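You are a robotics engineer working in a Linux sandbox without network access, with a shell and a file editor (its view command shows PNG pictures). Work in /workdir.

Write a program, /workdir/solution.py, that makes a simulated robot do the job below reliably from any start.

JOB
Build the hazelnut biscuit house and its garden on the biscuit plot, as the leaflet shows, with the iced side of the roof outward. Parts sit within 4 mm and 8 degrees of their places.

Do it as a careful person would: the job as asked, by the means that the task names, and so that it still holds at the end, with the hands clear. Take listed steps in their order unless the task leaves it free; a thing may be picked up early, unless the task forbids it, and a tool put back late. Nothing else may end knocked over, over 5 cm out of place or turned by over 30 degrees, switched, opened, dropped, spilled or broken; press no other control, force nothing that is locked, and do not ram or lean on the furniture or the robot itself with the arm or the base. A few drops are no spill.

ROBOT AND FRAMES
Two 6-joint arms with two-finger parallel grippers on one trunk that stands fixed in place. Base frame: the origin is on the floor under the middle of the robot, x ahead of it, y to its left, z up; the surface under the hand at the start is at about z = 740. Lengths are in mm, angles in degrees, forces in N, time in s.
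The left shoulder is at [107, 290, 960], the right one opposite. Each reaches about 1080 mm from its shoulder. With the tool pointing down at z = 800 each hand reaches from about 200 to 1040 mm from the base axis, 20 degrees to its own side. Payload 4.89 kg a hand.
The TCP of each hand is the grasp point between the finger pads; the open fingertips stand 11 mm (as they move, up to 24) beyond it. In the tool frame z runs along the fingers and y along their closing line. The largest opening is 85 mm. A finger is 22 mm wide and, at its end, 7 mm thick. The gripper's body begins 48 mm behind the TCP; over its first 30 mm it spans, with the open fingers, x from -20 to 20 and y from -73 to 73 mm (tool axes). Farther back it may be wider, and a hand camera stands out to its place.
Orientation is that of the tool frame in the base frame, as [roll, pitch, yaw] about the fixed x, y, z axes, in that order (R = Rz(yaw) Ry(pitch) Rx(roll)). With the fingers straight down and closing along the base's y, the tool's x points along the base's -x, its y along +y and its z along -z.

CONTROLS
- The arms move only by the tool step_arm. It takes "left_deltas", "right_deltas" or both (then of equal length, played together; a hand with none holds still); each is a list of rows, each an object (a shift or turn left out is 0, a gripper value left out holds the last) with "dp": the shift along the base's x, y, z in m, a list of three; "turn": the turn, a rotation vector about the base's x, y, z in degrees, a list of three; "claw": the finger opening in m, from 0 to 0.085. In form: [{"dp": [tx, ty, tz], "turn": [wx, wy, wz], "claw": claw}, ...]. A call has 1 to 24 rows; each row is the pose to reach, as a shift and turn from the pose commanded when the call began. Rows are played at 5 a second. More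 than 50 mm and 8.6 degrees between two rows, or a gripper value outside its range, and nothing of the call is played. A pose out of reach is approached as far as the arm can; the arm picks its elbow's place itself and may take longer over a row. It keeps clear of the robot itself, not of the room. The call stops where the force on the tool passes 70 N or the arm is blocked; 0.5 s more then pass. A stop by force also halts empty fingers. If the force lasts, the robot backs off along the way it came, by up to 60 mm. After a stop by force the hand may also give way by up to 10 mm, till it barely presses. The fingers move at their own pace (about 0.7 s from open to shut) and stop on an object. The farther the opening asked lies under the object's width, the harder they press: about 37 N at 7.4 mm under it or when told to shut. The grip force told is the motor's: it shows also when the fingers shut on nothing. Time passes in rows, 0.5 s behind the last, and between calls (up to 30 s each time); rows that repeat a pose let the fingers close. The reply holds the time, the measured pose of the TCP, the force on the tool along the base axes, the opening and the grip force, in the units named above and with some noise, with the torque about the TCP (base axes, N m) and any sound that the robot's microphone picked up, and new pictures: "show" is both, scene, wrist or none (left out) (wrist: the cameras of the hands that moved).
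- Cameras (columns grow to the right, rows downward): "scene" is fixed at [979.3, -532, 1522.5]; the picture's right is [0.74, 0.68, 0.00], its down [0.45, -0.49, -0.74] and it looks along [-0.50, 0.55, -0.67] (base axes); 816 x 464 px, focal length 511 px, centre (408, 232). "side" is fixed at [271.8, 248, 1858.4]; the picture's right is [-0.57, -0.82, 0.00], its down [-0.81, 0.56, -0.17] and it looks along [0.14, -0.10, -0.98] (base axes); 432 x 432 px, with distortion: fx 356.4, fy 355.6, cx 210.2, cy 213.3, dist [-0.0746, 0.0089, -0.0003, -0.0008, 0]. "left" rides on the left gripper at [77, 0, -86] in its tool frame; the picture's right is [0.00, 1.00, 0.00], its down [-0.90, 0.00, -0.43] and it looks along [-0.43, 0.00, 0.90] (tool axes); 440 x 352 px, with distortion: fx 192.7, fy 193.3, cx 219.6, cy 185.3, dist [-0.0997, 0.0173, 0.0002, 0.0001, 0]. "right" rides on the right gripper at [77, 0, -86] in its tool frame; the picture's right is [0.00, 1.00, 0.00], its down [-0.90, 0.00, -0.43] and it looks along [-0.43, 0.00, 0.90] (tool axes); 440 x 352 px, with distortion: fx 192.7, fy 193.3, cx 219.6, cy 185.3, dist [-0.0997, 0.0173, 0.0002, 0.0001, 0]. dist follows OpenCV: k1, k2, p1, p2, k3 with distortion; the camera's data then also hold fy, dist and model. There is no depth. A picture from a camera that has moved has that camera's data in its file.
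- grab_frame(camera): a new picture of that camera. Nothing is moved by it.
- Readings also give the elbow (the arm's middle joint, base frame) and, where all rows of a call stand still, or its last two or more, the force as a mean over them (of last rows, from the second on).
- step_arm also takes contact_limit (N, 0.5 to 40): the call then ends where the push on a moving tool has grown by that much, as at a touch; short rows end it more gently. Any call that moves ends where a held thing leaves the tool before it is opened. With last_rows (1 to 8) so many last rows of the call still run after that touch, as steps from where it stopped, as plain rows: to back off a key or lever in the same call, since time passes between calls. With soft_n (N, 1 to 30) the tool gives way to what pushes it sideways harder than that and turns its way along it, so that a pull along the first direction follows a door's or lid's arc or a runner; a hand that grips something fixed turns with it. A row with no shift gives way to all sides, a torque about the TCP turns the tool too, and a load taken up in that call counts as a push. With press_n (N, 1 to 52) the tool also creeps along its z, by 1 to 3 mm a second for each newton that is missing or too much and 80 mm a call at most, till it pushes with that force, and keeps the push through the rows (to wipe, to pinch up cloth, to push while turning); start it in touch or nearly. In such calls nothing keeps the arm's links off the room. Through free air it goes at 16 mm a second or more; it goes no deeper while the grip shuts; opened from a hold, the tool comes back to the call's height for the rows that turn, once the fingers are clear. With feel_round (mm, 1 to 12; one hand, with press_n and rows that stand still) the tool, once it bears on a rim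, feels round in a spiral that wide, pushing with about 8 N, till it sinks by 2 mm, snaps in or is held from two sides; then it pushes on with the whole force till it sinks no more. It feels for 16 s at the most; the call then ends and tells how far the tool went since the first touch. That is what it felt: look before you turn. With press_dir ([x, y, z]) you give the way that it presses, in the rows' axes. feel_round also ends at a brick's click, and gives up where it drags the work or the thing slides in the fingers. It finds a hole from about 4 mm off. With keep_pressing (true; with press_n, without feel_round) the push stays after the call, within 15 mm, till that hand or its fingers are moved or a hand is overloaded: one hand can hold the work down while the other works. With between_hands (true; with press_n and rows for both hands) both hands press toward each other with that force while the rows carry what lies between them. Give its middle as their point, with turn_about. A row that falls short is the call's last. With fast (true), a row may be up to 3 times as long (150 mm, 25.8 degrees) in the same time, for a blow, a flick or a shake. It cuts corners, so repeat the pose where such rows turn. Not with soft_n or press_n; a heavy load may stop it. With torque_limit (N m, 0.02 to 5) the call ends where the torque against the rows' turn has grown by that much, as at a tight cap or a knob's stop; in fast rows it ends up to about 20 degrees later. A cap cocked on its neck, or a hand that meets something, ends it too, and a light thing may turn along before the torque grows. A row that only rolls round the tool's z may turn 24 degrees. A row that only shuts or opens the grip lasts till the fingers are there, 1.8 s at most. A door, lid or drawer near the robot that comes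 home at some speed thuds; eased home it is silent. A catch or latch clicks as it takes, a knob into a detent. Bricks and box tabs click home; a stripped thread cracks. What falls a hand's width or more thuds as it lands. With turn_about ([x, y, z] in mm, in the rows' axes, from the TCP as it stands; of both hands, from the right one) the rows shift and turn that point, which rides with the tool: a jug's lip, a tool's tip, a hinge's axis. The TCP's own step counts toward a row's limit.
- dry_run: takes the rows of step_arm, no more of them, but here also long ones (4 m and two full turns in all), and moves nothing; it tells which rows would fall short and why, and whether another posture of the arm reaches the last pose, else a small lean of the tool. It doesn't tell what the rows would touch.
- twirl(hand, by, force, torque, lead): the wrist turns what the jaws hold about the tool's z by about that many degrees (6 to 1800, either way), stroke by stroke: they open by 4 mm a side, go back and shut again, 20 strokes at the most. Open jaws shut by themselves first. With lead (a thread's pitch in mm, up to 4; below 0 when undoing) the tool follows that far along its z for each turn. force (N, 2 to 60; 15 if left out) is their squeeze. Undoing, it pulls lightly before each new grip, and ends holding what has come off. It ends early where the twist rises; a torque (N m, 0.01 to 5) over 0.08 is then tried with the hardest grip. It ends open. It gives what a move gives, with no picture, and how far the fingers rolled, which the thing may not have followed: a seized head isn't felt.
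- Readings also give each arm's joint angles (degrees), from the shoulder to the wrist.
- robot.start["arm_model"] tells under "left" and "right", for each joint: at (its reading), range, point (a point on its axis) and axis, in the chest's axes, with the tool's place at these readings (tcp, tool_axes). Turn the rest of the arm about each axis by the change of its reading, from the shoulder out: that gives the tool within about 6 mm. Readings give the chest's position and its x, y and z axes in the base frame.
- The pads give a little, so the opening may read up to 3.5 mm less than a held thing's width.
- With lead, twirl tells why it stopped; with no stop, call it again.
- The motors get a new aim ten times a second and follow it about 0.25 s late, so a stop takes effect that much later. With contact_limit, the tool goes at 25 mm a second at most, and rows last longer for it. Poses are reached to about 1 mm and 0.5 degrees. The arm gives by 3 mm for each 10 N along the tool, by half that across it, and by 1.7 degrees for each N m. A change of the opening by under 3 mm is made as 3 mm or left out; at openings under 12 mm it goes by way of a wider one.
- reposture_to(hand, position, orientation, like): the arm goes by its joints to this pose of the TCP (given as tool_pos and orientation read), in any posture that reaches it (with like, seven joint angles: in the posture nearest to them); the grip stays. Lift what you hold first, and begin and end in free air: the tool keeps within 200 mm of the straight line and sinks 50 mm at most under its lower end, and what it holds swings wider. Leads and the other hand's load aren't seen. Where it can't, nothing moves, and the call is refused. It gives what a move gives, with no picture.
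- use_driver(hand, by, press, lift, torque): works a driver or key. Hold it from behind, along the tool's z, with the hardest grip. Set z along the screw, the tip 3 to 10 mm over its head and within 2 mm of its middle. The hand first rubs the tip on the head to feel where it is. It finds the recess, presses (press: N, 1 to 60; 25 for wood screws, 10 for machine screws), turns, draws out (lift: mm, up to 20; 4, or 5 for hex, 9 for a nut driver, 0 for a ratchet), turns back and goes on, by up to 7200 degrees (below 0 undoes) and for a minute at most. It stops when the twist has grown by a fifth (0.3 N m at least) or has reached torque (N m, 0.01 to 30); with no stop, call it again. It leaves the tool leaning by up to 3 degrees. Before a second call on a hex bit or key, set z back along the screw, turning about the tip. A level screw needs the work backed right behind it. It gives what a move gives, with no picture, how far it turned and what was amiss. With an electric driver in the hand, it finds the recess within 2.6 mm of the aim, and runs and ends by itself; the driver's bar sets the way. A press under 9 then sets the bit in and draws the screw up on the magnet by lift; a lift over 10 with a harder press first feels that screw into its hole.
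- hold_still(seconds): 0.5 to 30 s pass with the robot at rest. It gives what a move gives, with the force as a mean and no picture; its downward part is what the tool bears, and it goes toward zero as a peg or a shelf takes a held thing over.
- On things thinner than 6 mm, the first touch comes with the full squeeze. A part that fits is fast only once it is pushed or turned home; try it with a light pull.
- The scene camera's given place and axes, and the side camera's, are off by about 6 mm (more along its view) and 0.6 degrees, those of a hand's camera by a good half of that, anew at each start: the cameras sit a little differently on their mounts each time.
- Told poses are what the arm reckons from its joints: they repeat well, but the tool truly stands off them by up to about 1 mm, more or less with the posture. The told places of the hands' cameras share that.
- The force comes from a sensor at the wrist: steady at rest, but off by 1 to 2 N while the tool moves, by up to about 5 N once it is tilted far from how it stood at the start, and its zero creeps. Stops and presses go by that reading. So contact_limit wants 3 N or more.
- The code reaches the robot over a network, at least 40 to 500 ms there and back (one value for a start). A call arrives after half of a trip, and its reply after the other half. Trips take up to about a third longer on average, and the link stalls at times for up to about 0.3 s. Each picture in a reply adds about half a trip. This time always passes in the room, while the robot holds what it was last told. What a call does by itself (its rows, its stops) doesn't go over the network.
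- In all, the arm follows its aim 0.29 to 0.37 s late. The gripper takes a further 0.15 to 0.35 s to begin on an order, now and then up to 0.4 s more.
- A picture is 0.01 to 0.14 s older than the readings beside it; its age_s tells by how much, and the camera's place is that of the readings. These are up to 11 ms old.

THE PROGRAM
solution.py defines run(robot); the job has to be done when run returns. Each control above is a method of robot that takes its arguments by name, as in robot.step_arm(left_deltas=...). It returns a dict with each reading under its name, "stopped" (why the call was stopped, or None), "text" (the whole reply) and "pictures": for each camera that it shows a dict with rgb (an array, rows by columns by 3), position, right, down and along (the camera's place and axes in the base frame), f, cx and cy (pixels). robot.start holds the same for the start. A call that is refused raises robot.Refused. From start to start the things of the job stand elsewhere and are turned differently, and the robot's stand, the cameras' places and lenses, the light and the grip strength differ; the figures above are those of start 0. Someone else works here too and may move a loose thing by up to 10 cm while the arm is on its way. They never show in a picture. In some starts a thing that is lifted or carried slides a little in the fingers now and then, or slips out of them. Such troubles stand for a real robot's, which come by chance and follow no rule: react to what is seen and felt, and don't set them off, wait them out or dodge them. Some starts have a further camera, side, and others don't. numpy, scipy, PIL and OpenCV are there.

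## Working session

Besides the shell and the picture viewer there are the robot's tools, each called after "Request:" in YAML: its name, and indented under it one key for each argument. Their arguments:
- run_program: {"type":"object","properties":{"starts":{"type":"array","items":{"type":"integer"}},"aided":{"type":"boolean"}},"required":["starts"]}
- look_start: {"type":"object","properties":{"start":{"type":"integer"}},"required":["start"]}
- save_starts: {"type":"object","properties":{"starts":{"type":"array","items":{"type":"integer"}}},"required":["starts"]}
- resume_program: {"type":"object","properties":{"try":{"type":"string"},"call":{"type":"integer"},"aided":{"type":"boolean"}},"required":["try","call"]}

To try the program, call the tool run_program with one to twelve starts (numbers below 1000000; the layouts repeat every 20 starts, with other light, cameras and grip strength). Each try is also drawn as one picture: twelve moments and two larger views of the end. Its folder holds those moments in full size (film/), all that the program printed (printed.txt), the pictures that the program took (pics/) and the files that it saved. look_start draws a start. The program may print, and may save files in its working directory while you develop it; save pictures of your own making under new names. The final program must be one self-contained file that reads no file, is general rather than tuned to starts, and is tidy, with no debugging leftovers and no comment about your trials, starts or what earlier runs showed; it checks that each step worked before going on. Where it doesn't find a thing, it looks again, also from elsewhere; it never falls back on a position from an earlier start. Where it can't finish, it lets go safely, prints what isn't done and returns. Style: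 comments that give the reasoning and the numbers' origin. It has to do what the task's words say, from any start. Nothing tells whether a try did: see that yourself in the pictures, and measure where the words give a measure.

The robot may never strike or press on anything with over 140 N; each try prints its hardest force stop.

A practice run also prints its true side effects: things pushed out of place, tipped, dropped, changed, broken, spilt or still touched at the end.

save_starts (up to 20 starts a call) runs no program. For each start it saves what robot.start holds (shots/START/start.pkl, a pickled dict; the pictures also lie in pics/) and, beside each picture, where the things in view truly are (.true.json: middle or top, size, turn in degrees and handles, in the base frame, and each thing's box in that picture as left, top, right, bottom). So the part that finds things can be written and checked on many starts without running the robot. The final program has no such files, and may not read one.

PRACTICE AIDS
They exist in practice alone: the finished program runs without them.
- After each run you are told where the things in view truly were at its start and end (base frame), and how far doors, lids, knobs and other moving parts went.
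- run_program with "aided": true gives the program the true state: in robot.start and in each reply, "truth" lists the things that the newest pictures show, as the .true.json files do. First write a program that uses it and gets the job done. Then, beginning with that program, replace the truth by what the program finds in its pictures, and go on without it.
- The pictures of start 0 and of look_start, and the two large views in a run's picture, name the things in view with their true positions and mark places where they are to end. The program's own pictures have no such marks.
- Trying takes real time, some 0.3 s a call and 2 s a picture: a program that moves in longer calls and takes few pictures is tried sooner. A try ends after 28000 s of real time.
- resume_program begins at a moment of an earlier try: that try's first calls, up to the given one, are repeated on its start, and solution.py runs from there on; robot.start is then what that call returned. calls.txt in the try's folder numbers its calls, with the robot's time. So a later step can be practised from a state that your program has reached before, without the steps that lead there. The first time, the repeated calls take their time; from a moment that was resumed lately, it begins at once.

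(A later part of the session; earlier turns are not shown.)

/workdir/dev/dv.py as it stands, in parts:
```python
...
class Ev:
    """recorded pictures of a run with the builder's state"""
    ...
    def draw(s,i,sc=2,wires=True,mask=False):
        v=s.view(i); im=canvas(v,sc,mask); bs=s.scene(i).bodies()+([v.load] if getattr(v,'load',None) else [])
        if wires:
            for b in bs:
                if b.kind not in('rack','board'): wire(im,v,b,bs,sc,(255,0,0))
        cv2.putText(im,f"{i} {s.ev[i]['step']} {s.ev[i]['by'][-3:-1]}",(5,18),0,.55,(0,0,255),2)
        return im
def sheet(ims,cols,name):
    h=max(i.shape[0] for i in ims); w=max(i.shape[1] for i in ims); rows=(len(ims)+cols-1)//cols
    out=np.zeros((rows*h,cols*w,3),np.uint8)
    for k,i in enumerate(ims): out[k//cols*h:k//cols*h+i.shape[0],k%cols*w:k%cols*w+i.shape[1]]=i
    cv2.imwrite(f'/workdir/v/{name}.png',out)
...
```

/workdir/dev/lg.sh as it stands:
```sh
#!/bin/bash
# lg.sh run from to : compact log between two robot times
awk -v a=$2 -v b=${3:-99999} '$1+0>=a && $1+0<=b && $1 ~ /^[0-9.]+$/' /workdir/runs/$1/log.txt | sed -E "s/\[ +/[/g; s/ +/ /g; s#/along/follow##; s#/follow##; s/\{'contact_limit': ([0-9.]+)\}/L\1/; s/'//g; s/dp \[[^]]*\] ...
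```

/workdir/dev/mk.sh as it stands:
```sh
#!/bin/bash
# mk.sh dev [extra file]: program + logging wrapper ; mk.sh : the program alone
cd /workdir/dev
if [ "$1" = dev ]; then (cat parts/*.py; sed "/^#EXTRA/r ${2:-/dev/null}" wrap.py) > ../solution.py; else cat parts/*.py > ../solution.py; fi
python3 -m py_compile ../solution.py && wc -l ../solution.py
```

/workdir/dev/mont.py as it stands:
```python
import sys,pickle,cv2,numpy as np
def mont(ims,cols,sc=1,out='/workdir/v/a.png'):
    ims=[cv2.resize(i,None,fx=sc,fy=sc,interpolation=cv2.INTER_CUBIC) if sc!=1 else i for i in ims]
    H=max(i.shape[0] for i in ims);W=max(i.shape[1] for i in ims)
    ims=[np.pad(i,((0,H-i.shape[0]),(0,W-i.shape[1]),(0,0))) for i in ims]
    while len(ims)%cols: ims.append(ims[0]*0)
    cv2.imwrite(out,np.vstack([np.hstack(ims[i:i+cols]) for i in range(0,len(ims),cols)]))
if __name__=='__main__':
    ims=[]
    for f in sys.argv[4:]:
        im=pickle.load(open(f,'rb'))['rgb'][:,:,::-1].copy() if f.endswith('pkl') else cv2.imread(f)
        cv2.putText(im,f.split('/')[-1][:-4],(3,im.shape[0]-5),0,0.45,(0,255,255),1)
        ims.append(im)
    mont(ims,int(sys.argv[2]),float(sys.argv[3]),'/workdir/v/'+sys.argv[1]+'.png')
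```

```bash
cd /workdir/dev; W=160 ./lg.sh 049_start526 1060 1100 | grep -v picture | head -12; echo; W=160 ./lg.sh 049_start532 835 870 | grep -v picture | head -14; echo;  W=160 ./lg.sh 049_start533 95 1100 | grep -v "picture\|look_about\|grip/\|views" | grep -v "TROUBLE" | awk '!/along\/follow|r along|l along/ || 1' | cut -c1-130 | head -90
```

```text
 1063.4 #586 l fingers/follow 2 -> [494.3 71.2 928.2] [-179.8 -0.1 -100.9] F [-0.2 1.5 0. ] w 15.5 0.0 [heard: thud]
 1064.6 !!!!! TROUBLE the roll slipped out of the fingers
 1064.6 NOTE Ridge roll: the roll slipped out of the fingers.
 1064.6 #587 l fingers/follow 2 -> [494.8 70.7 928.2] [-179.8 -0.1 -100.9] F [-0.2 1.5 0.2] w 20.5 0.0 
 1066.2 #589 l along/follow 9 -> [494.8 70.7 1013. ] [-179.8 -0.1 -100.9] F [0.3 0.8 -0.9] w 20.5 0.0 
 1069.0 #591 l along/follow 13 -> [536.4 71.2 942. ] [179.9 -0.1 -180. ] F [-0.1 1. 0.9] w 85.3 0.0 
 1072.7 #594 l along/follow 7 -> [535.7 -19.6 916.8] [150.2 0.3 -179.9] F [-0.1 -0.7 0.5] w 85.3 0.1 
 1075.3 #597 l along/follow 8 -> [621.8 70.5 897.5] [179.8 -30. 179.8] F [1.1 -0.1 1. ] w 85.3 0.0 
 1078.2 #600 l along/follow 8 -> [535.6 161.2 917.1] [-150.1 0.1 -180. ] F [0.7 1.4 -0.6] w 85.3 0.1 
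 1081.0 #603 l along/follow 9 -> [440.3 71.3 938.3] [-179.5 29.8 180. ] F [-0.8 0.8 -1.5] w 85.3 0.0 
 1084.0 !!!!! TROUBLE the roll is not found
 1084.0 NOTE Ridge roll: the roll is not found.

 835.8 #423 r fingers/follow 2 -> [650.7 -57.5 903.2] [-144.5 0. 87.1] F [1.2 0.5 -1.1] w 10.7 0.1 [heard: thud]
 837.1 !!!!! TROUBLE the roof slipped out of the fingers
 837.1 NOTE Right roof panel: the roof slipped out of the fingers.
 837.1 #424 r fingers/follow 2 -> [650.7 -57.5 903.2] [-144.5 0. 87.1] F [0.9 0.8 -1.4] w 15.5 0.0 
 839.1 #426 r along/follow 9 -> [677.3 -58.8 979.9] [-144.5 0. 87.1] F [1. 0.6 -1.2] w 15.5 0.1 
 842.2 #428 r along/follow 19 -> [660. -55.1 941.5] [-179.6 -0.1 179.7] F [-0.3 1. -0.6] w 85.1 0.1 
 847.4 #431 r along/follow 7 -> [659.7 -146.9 917.6] [149.9 0.4 -179.9] F [0. 1.4 0.7] w 85.1 0.1 
 850.5 #434 r along/follow 15 -> [730.3 -88.1 903.5] [-156.2 -19. 125.6] F [0.9 0.9 -1.4] w 85.1 0.0 
 855.2 #437 r along/follow 15 -> [660.2 35. 917.8] [-150.1 0.1 -179.6] F [0. 1. -2.] w 85.1 0.0 
 860.0 #440 r along/follow 8 -> [562.8 -55.4 937.4] [-179.9 30. 179.8] F [-1.1 0.8 -0.9] w 85.1 0.0 
 863.3 !!!!! TROUBLE the roof is not found
 863.3 NOTE Right roof panel: the roof is not found.
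 863.3 #443 r along/follow 9 -> [541. -55.4 1016.3] [-179.8 30. 179.8] F [-1.2 0.8 -0.4] w 85.1 0.1 

 95.2 NOTE Left wall: the wall slipped out of the fingers.
 95.2 #68 r fingers/follow 2 -> [508.5 -277.2 863.9] [179.8 0. -110.3] F [0. -0.2 0.1] w 15.7 0.2 
 96.7 #70 r along/follow 9 -> [508.2 -277.3 949. ] [179.9 0. -110.3] F [0.1 0.1 -0.3] w 15.7 0.1 
 99.3 #72 r along/follow 12 -> [550.5 -276.1 941.8] [179.9 0.2 179.9] F [-0.1 -0.2 0.5] w 85.0 0.0 
 102.7 #75 r along/follow 7 -> [550.9 -368.7 917. ] [150.3 0.1 -180. ] F [-0.5 0.2 -0.1] w 85.0 0.0 
 105.1 #78 r along/follow 8 -> [635.2 -275.8 896.3] [-179.9 -30.1 180. ] F [0.6 -2.1 -0.5] w 85.0 0.0 
 107.7 #81 r along/follow 8 -> [551.5 -186.3 918. ] [-150.2 0.1 179.9] F [1.5 0.3 -0.4] w 85.0 0.1 
 110.4 #84 r along/follow 8 -> [453.2 -276.3 938. ] [179.8 29.9 179.9] F [0.4 2.1 0. ] w 85.0 0.0 
 113.0 #87 r along/follow 20 -> [415.5 -394.1 839.8] [-179.8 0. 80.3] F [0.1 0.2 1. ] w 85.0 0.1 
 125.1 #90 r along/follow 9 -> [449.2 -428.2 806.4] [-150.1 -19.2 74.7] F [-0.3 -1.5 -0.3] w 85.0 0.1 
 128.0 #93 r along/follow 11 -> [482.9 -319.3 893.9] [-158.3 28.1 85.4] F [0.7 -0.9 -0.9] w 85.0 0.1 
 131.2 #96 r along/follow 24 -> [435.2 -299.9 844.9] [-153.5 23.7 -174.2] F [0.9 1.7 -0.2] w 85.0 0.1 
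 137.0 #99 r along/follow 8 -> [441.1 -374.7 874.7] [164.7 14.8 177.7] F [-0.1 0.9 0.1] w 85.0 0.1 
 139.6 ===== left wall
 139.6 #101 r along/follow 10 -> [350. -429.3 1099.4] [179.9 0.1 -179.9] F [0.5 0.5 0.1] w 85.0 0.1 
 161.9 NOTE relay None
 161.9 #103 r along/follow 14 -> [478.6 -313.9 877.1] [179.9 -0.2 -90. ] F [-0.1 -0.1 0.6] w 21.7 0.1 
 169.2 #106 r along/follow 5 -> [568.3 -313.6 891.1] [180. 0.2 -90.1] F [-0.4 -0.2 0.4] w 21.7 0.0 
 171.2 #108 r along/follow 5 -> [522.7 -347.7 853.6] [-179.8 -0.4 -90. ] F [0.4 0.2 0.5] w 21.7 0.0 
 173.1 #109 r feel/follow 11 L4 -> [523.5 -348.4 815.3] [179.9 -0.1 -90. ] F [-0.2 0.1 0.9] w 21.7 0.0 
 176.0 #110 r fingers/follow 2 -> [523.4 -348.5 815.4] [-179.9 0.3 -90. ] F [-0.1 0.1 0.9] w 7.3 0.7 
 177.5 #111 r fingers/follow 2 -> [523.4 -348.5 815.4] [-179.9 0.3 -90. ] F [0.4 0. 0.8] w 14.0 0.0 
 178.8 #112 r fingers/follow 2 -> [523.2 -348.5 815.3] [180. 0.3 -90. ] F [-0.4 -0.1 0.9] w 7.3 1.6 
 180.1 #113 r fingers/follow 2 -> [523.5 -348.8 815.4] [180. 0.3 -90. ] F [0.4 0.3 0.9] w 14.0 0.0 
 181.6 #114 r fingers/follow 2 -> [523.3 -348.8 815.3] [179.9 0.3 -90. ] F [-0.6 0.3 0.9] w 6.6 3.7 
 183.1 #115 r along/follow 5 -> [523.3 -348.6 858.8] [-180. 0.3 -90. ] F [0.4 -0.3 -0.7] w 6.6 3.6 
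 184.7 #117 r along/follow 16 -> [628.1 -39.2 863.7] [179.9 0.2 -178.8] F [-0.2 -0.4 0.1] w 6.6 3.5 
 189.0 #119 r feel/follow 19 L3 -> [628.3 -39.7 825.1] [179.8 0.2 -178.7] F [0.3 0. 0.5] w 6.6 3.3 TOUCH 17
 193.3 #121 l along/follow 22 -> [613.9 89.5 817.3] [-164.4 -56.5 -98.8] F [1.4 0.9 -1.3] w 85.0 0.0 
 199.3 #123 r along/follow 3 -> [628. -39.6 837.1] [179.8 0.2 -178.7] F [0.4 -0.2 -0.1] w 6.6 3.6 
 201.0 #124 r feel/follow 12 L3 -> [627.7 -39.2 817.6] [-179.8 -0.1 -178.7] F [0.3 -0.3 0.5] w 6.6 3.4 TOUCH 12
 204.3 #125 r fingers/follow 2 -> [627.7 -39.2 817.6] [-179.8 -0.1 -178.7] F [0.3 0. 0.6] w 13.6 0.1 
 205.6 #129 l along/follow 21 -> [349.7 407.2 1099.9] [-179.8 0. 180. ] F [0.9 0. -0.1] w 85.0 0.1 
 211.6 #130 r along/follow 7 -> [627.4 -39.2 861.7] [-179.8 -0.1 -178.7] F [0.6 0. 0.2] w 13.6 0.1 
 213.7 #132 r along/follow 5 -> [664. -82.6 877.7] [-179.8 -0.1 -178.7] F [0.1 -0.3 0.5] w 20.6 0.1 
 215.5 #135 r along/follow 5 -> [661.5 6.7 877. ] [-179.7 -0.1 -178.7] F [0.4 -0.6 0.3] w 20.6 0.0 
 217.5 ===== right wall
 217.5 #137 r along/follow 17 -> [350. -430.3 1099.9] [180. 0.5 179.9] F [0.3 0.2 0.3] w 84.7 0.0 
 230.3 NOTE relay None
 230.3 #147 r along/follow 19 -> [421.5 -340.9 804.2] [179.9 -0.3 -82.4] F [0.4 -0.3 1. ] w 5.6 0.1 
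 287.4 #148 r feel/follow 16 L3 -> [420.9 -342.2 776.7] [-179.8 0. -82.4] F [0.4 -0.2 1.3] w 5.6 0.1 TOUCH 13
 290.6 #149 r slide/follow 5 {press_n: 4, press_dir: [0, 0, -1]} -> [418.8 -322.4 776.1] [-179.7 -0.1 -82.5] F [0.3 -1.4 3.2] w 5.
 292.2 #150 r along/follow 4 -> [418.1 -322.3 804.7] [-179.8 0. -82.4] F [0.1 0.1 0.6] w 5.6 0.1 
 293.7 NOTE Right wall: the wall had to be slid to a better spot.
 293.7 #151 r fingers/follow 2 -> [418.1 -322.3 804.8] [-179.8 0. -82.4] F [0. -0.1 0.2] w 10.8 0.0 
 295.2 #153 r along/follow 9 -> [417.9 -322.1 890.4] [-179.8 0. -82.4] F [0.4 -0.5 0.3] w 10.8 0.1 
 297.8 #155 r along/follow 15 -> [464.6 -321.1 941. ] [179.9 -0.1 180. ] F [0.3 -0.2 -0.2] w 85.0 0.0 
 302.1 #158 r along/follow 7 -> [463.9 -412.4 918.3] [150. 0.3 179.7] F [-0.7 -0.5 0.7] w 85.0 0.1 
 304.6 #161 r along/follow 8 -> [548.7 -322. 896.3] [-180. -30.1 179.9] F [0.5 -2.2 -0.2] w 85.0 0.1 
 307.2 #164 r along/follow 8 -> [463.8 -230.9 917.5] [-150.2 0. 179.9] F [1.3 0.3 -0.7] w 85.0 0.0 
 309.8 #167 r along/follow 7 -> [393.1 -321.4 972.2] [-179.7 18.1 -179.6] F [0.5 1. -0.3] w 85.0 0.1 
 312.1 #170 r along/follow 7 -> [474.9 -321.7 839.7] [-180. -0.1 179.8] F [0.4 -0.3 0.5] w 85.0 0.1 
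 319.0 #173 r along/follow 20 -> [456. -312.1 847.2] [158.3 28. -85.6] F [-0.2 -1.8 -0.3] w 85.0 0.1 
 324.1 #176 r along/follow 24 -> [455. -325.8 847.6] [-154. -7.6 130.6] F [0.8 -1.1 -0.2] w 85.0 0.1 
 329.9 #177 r along/follow 10 -> [455.3 -331.2 848.3] [-158. 27.7 85.6] F [0.7 -1.2 -0.8] w 85.0 0.0 
 332.6 #180 r along/follow 22 -> [432.8 -279.5 843.7] [-153.8 24.1 -174.5] F [1.2 1.4 -0.6] w 85.0 0.0 
 338.2 #183 r along/follow 8 -> [438.8 -353.4 873.9] [164.9 14.8 177.9] F [-0.4 0.7 0. ] w 85.0 0.0 
 340.7 ===== right wall
 340.7 #185 r along/follow 10 -> [349. -430.3 1099.9] [179.9 0. -180. ] F [0. -0.1 -0.2] w 85.0 0.1 
 358.6 NOTE relay (right, np.float64(65.0), array([0.5, 0. , 0.9]), array([507., -265., 856.]))
 358.6 #188 r along/follow 22 -> [361.6 -369.3 858.9] [-171.5 29.6 -85.8] F [-0.7 -0.4 0.4] w 71.0 0.2 
 365.4 #191 r along/follow 5 -> [450.8 -369.1 839. ] [-171.5 29.6 -85.8] F [-1. -0.4 0.5] w 71.0 0.0 
 367.4 #193 r along/follow 5 -> [412.9 -369.3 780.2] [-171.5 29.6 -85.8] F [-0.4 -0.5 0.5] w 71.0 0.1 
 369.4 #194 r feel/follow 7 L4 -> [414.2 -369.1 767.5] [-171.4 29.6 -85.8] F [-0.3 -0.2 0.4] w 71.0 0.0 TOUCH 7
 371.7 #195 r fingers/follow 2 -> [414.2 -369.1 767.5] [-171.4 29.6 -85.8] F [-0.7 -0.4 0.3] w 64.4 0.0 
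 373.2 #196 r fingers/follow 2 -> [414.2 -369.1 767.5] [-171.4 29.6 -85.8] F [-1.1 -0.2 0.2] w 71.0 0.0 
 374.6 #197 r fingers/follow 2 -> [414.2 -369.1 767.5] [-171.4 29.6 -85.8] F [-0.8 -0.2 0.1] w 64.4 0.1 
 376.1 #198 r fingers/follow 2 -> [414.2 -369.1 767.5] [-171.4 29.6 -85.8] F [-1. -0.4 -0.1] w 71.0 0.0 
 377.6 #199 r fingers/follow 2 -> [414.2 -369.1 767.5] [-171.4 29.6 -85.8] F [-1.1 -0.2 0.1] w 64.4 0.1 
 378.9 #200 r fingers/follow 2 -> [414.2 -369.1 767.5] [-171.4 29.6 -85.8] F [-1.2 0. 0.1] w 71.0 0.2 
 380.4 #201 r fingers/follow 2 -> [414.2 -369.1 767.5] [-171.4 29.6 -85.8] F [-1. -0.2 -0.1] w 63.3 0.1 
 381.9 #202 r fingers/follow 2 -> [414.2 -369.1 767.5] [-171.4 29.6 -85.8] F [-1. -0.1 0.1] w 71.0 0.0 
 383.4 #203 r fingers/follow 2 -> [414.2 -369.1 767.5] [-171.4 29.6 -85.8] F [-1.1 -0.2 -0.1] w 63.3 0.0 
 384.9 #204 r fingers/follow 2 -> [414.2 -369.1 767.5] [-171.4 29.6 -85.8] F [-0.8 -0.4 0.1] w 71.0 0.1 
 386.6 #205 r fingers/follow 2 -> [414.2 -369.1 767.5] [-171.4 29.6 -85.8] F [-0.9 -0.2 0.4] w 62.3 0.0 
 388.1 #206 r fingers/follow 2 -> [414.2 -369.1 767.5] [-171.4 29.6 -85.8] F [-0.9 -0.2 0.4] w 71.0 0.1 
 389.5 #207 r fingers/follow 2 -> [414.2 -369.1 767.5] [-171.4 29.6 -85.8] F [-1. -0.5 0. ] w 62.3 0.2 
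 391.0 #208 r fingers/follow 2 -> [414.2 -369.1 767.5] [-171.4 29.6 -85.8] F [-0.9 -0.1 0.1] w 71.0 0.1 
 392.5 #209 r fingers/follow 2 -> [414.2 -369.1 767.5] [-171.4 29.6 -85.8] F [-1. 0. 0.] w 61.2 0.1 
 394.0 #210 r fingers/follow 2 -> [414.2 -369.1 767.5] [-171.4 29.6 -85.8] F [-0.7 -0.1 -0.1] w 71.0 0.1 
 395.3 #211 r fingers/follow 2 -> [414.2 -369.1 767.5] [-171.4 29.6 -85.8] F [-0.8 -0.3 0.1] w 61.2 0.2 
 396.8 #212 r fingers/follow 2 -> [414.2 -369.1 767.5] [-171.4 29.6 -85.8] F [-0.9 -0.1 0. ] w 71.0 0.0 
 398.1 #213 r fingers/follow 2 -> [414.2 -369.1 767.5] [-171.4 29.6 -85.8] F [-0.8 -0.2 0.2] w 60.5 0.1 
 399.6 #214 r fingers/follow 2 -> [414.2 -369.1 767.5] [-171.4 29.6 -85.8] F [-1.1 -0.4 0.1] w 71.0 0.0 
 401.0 #215 r fingers/follow 2 -> [414.2 -369.1 767.5] [-171.4 29.6 -85.8] F [-0.7 -0.2 0. ] w 60.5 0.0 
 402.9 #216 r fingers/follow 2 -> [414.2 -369.1 767.5] [-171.4 29.6 -85.8] F [-0.7 -0.2 0. ] w 71.0 0.0 
 404.4 #217 r fingers/follow 2 -> [414.2 -369.1 767.5] [-171.4 29.6 -85.8] F [-0.6 0. 0.3] w 59.1 0.0 
 405.9 #218 r fingers/follow 2 -> [414.2 -369.1 767.5] [-171.4 29.6 -85.8] F [-0.9 -0.3 0.3] w 71.0 0.0 
 407.4 #219 r fingers/follow 2 -> [414.2 -369.1 767.5] [-171.4 29.6 -85.8] F [-0.6 -0.1 0.2] w 59.1 0.1 
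 408.9 #220 r fingers/follow 2 -> [414.2 -369.1 767.5] [-171.4 29.6 -85.8] F [-0.6 0.2 0. ] w 71.0 0.2 
```

```bash
cd /workdir/dev; cat > /tmp/a.py <<'E'
from dv import *
E=Ev('049_start533')
ims=[cv2.resize(E.draw(i,1.5,True),None,fx=.7,fy=.7,interpolation=cv2.INTER_AREA) for i in (18,44,45,68,70,118)]
for r,k in (('049_start526',4),('049_start532',3)):
    f=sorted(glob.glob(f'/workdir/runs/{r}/film/*.png')); im=cv2.imread(f[-1]); ims.append(cv2.resize(im,(462,int(462*im.shape[0]/im.shape[1])),interpolation=cv2.INTER_AREA))
sheet(ims,4,'a')
E
./py /tmp/a.py && echo OK
```

```text
OK
```

View /workdir/v/a.png

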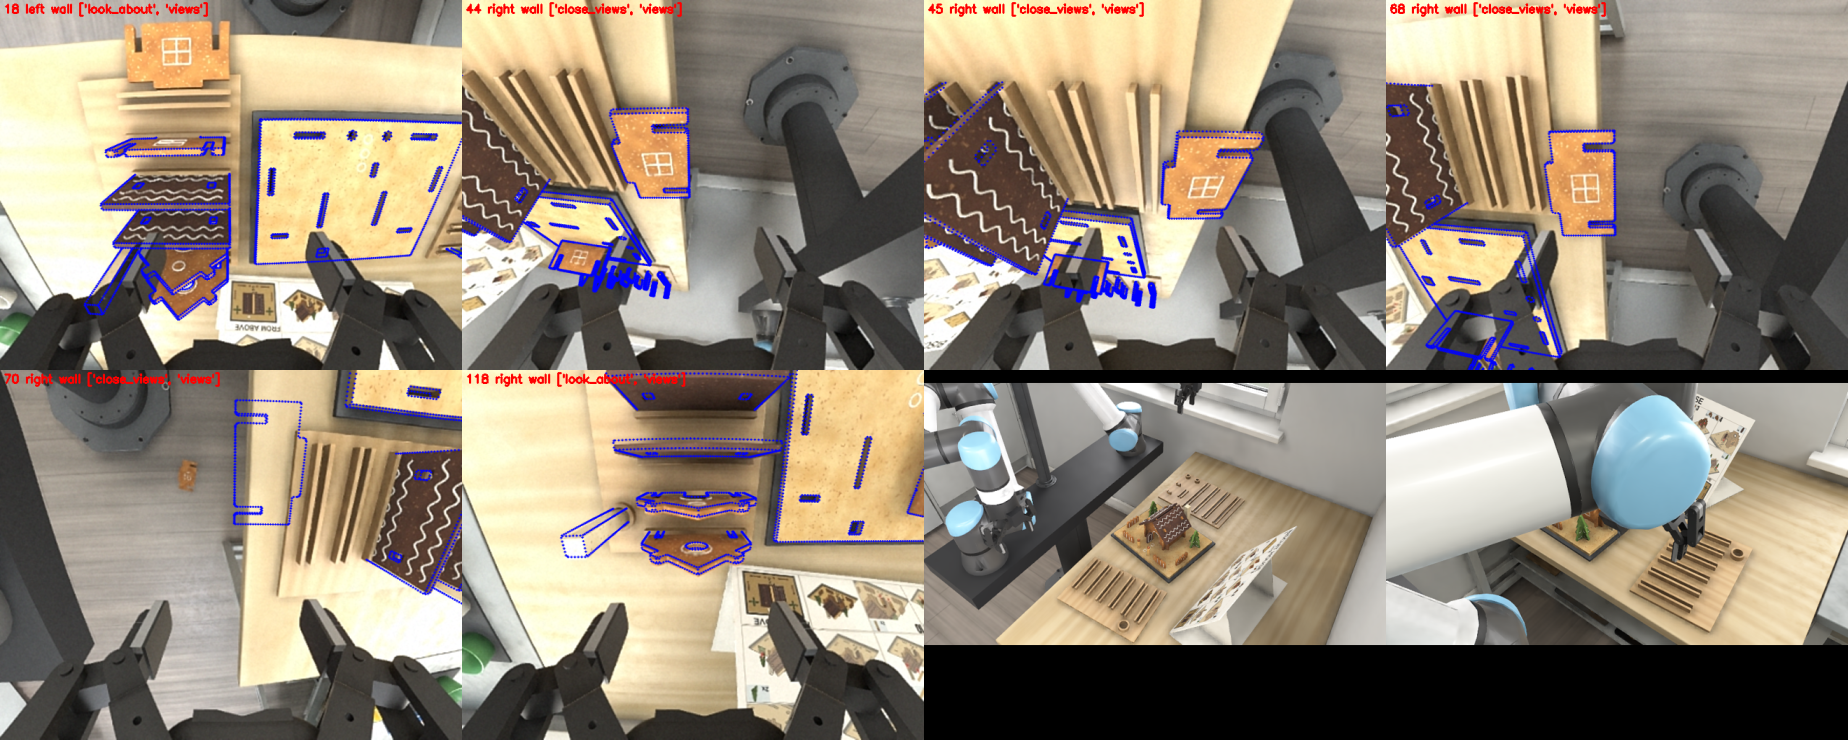

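```bash
cd /workdir/dev; cp -r parts parts_bak_051; ./mk.sh dev; cat ck.py | head -30
```

```text
2716 ../solution.py
# ck.py run... : hardest squeeze, robot time, notes
import sys,glob,re
for r in sys.argv[1:]:
  for d in sorted(glob.glob('/workdir/runs/'+r)):
    sq=[];F=0;step='';hard=[]
    for l in open(d+'/log.txt'):
        m=re.search(r'===== (.*)',l)
        if m: step=m.group(1)
        m=re.search(r'F \[(.*?)\] w (\S+) (\S+)',l)
        if m:
            f=sum(float(x)**2 for x in m.group(1).split())**.5; s=float(m.group(3))
            if s>14 or f>16: hard.append((step,round(s),round(f)))
    out={}
    for st,s,f in hard: out[st]=(max(out.get(st,(0,0))[0],s),max(out.get(st,(0,0))[1],f))
    print(d.split('/')[-1],out)
```

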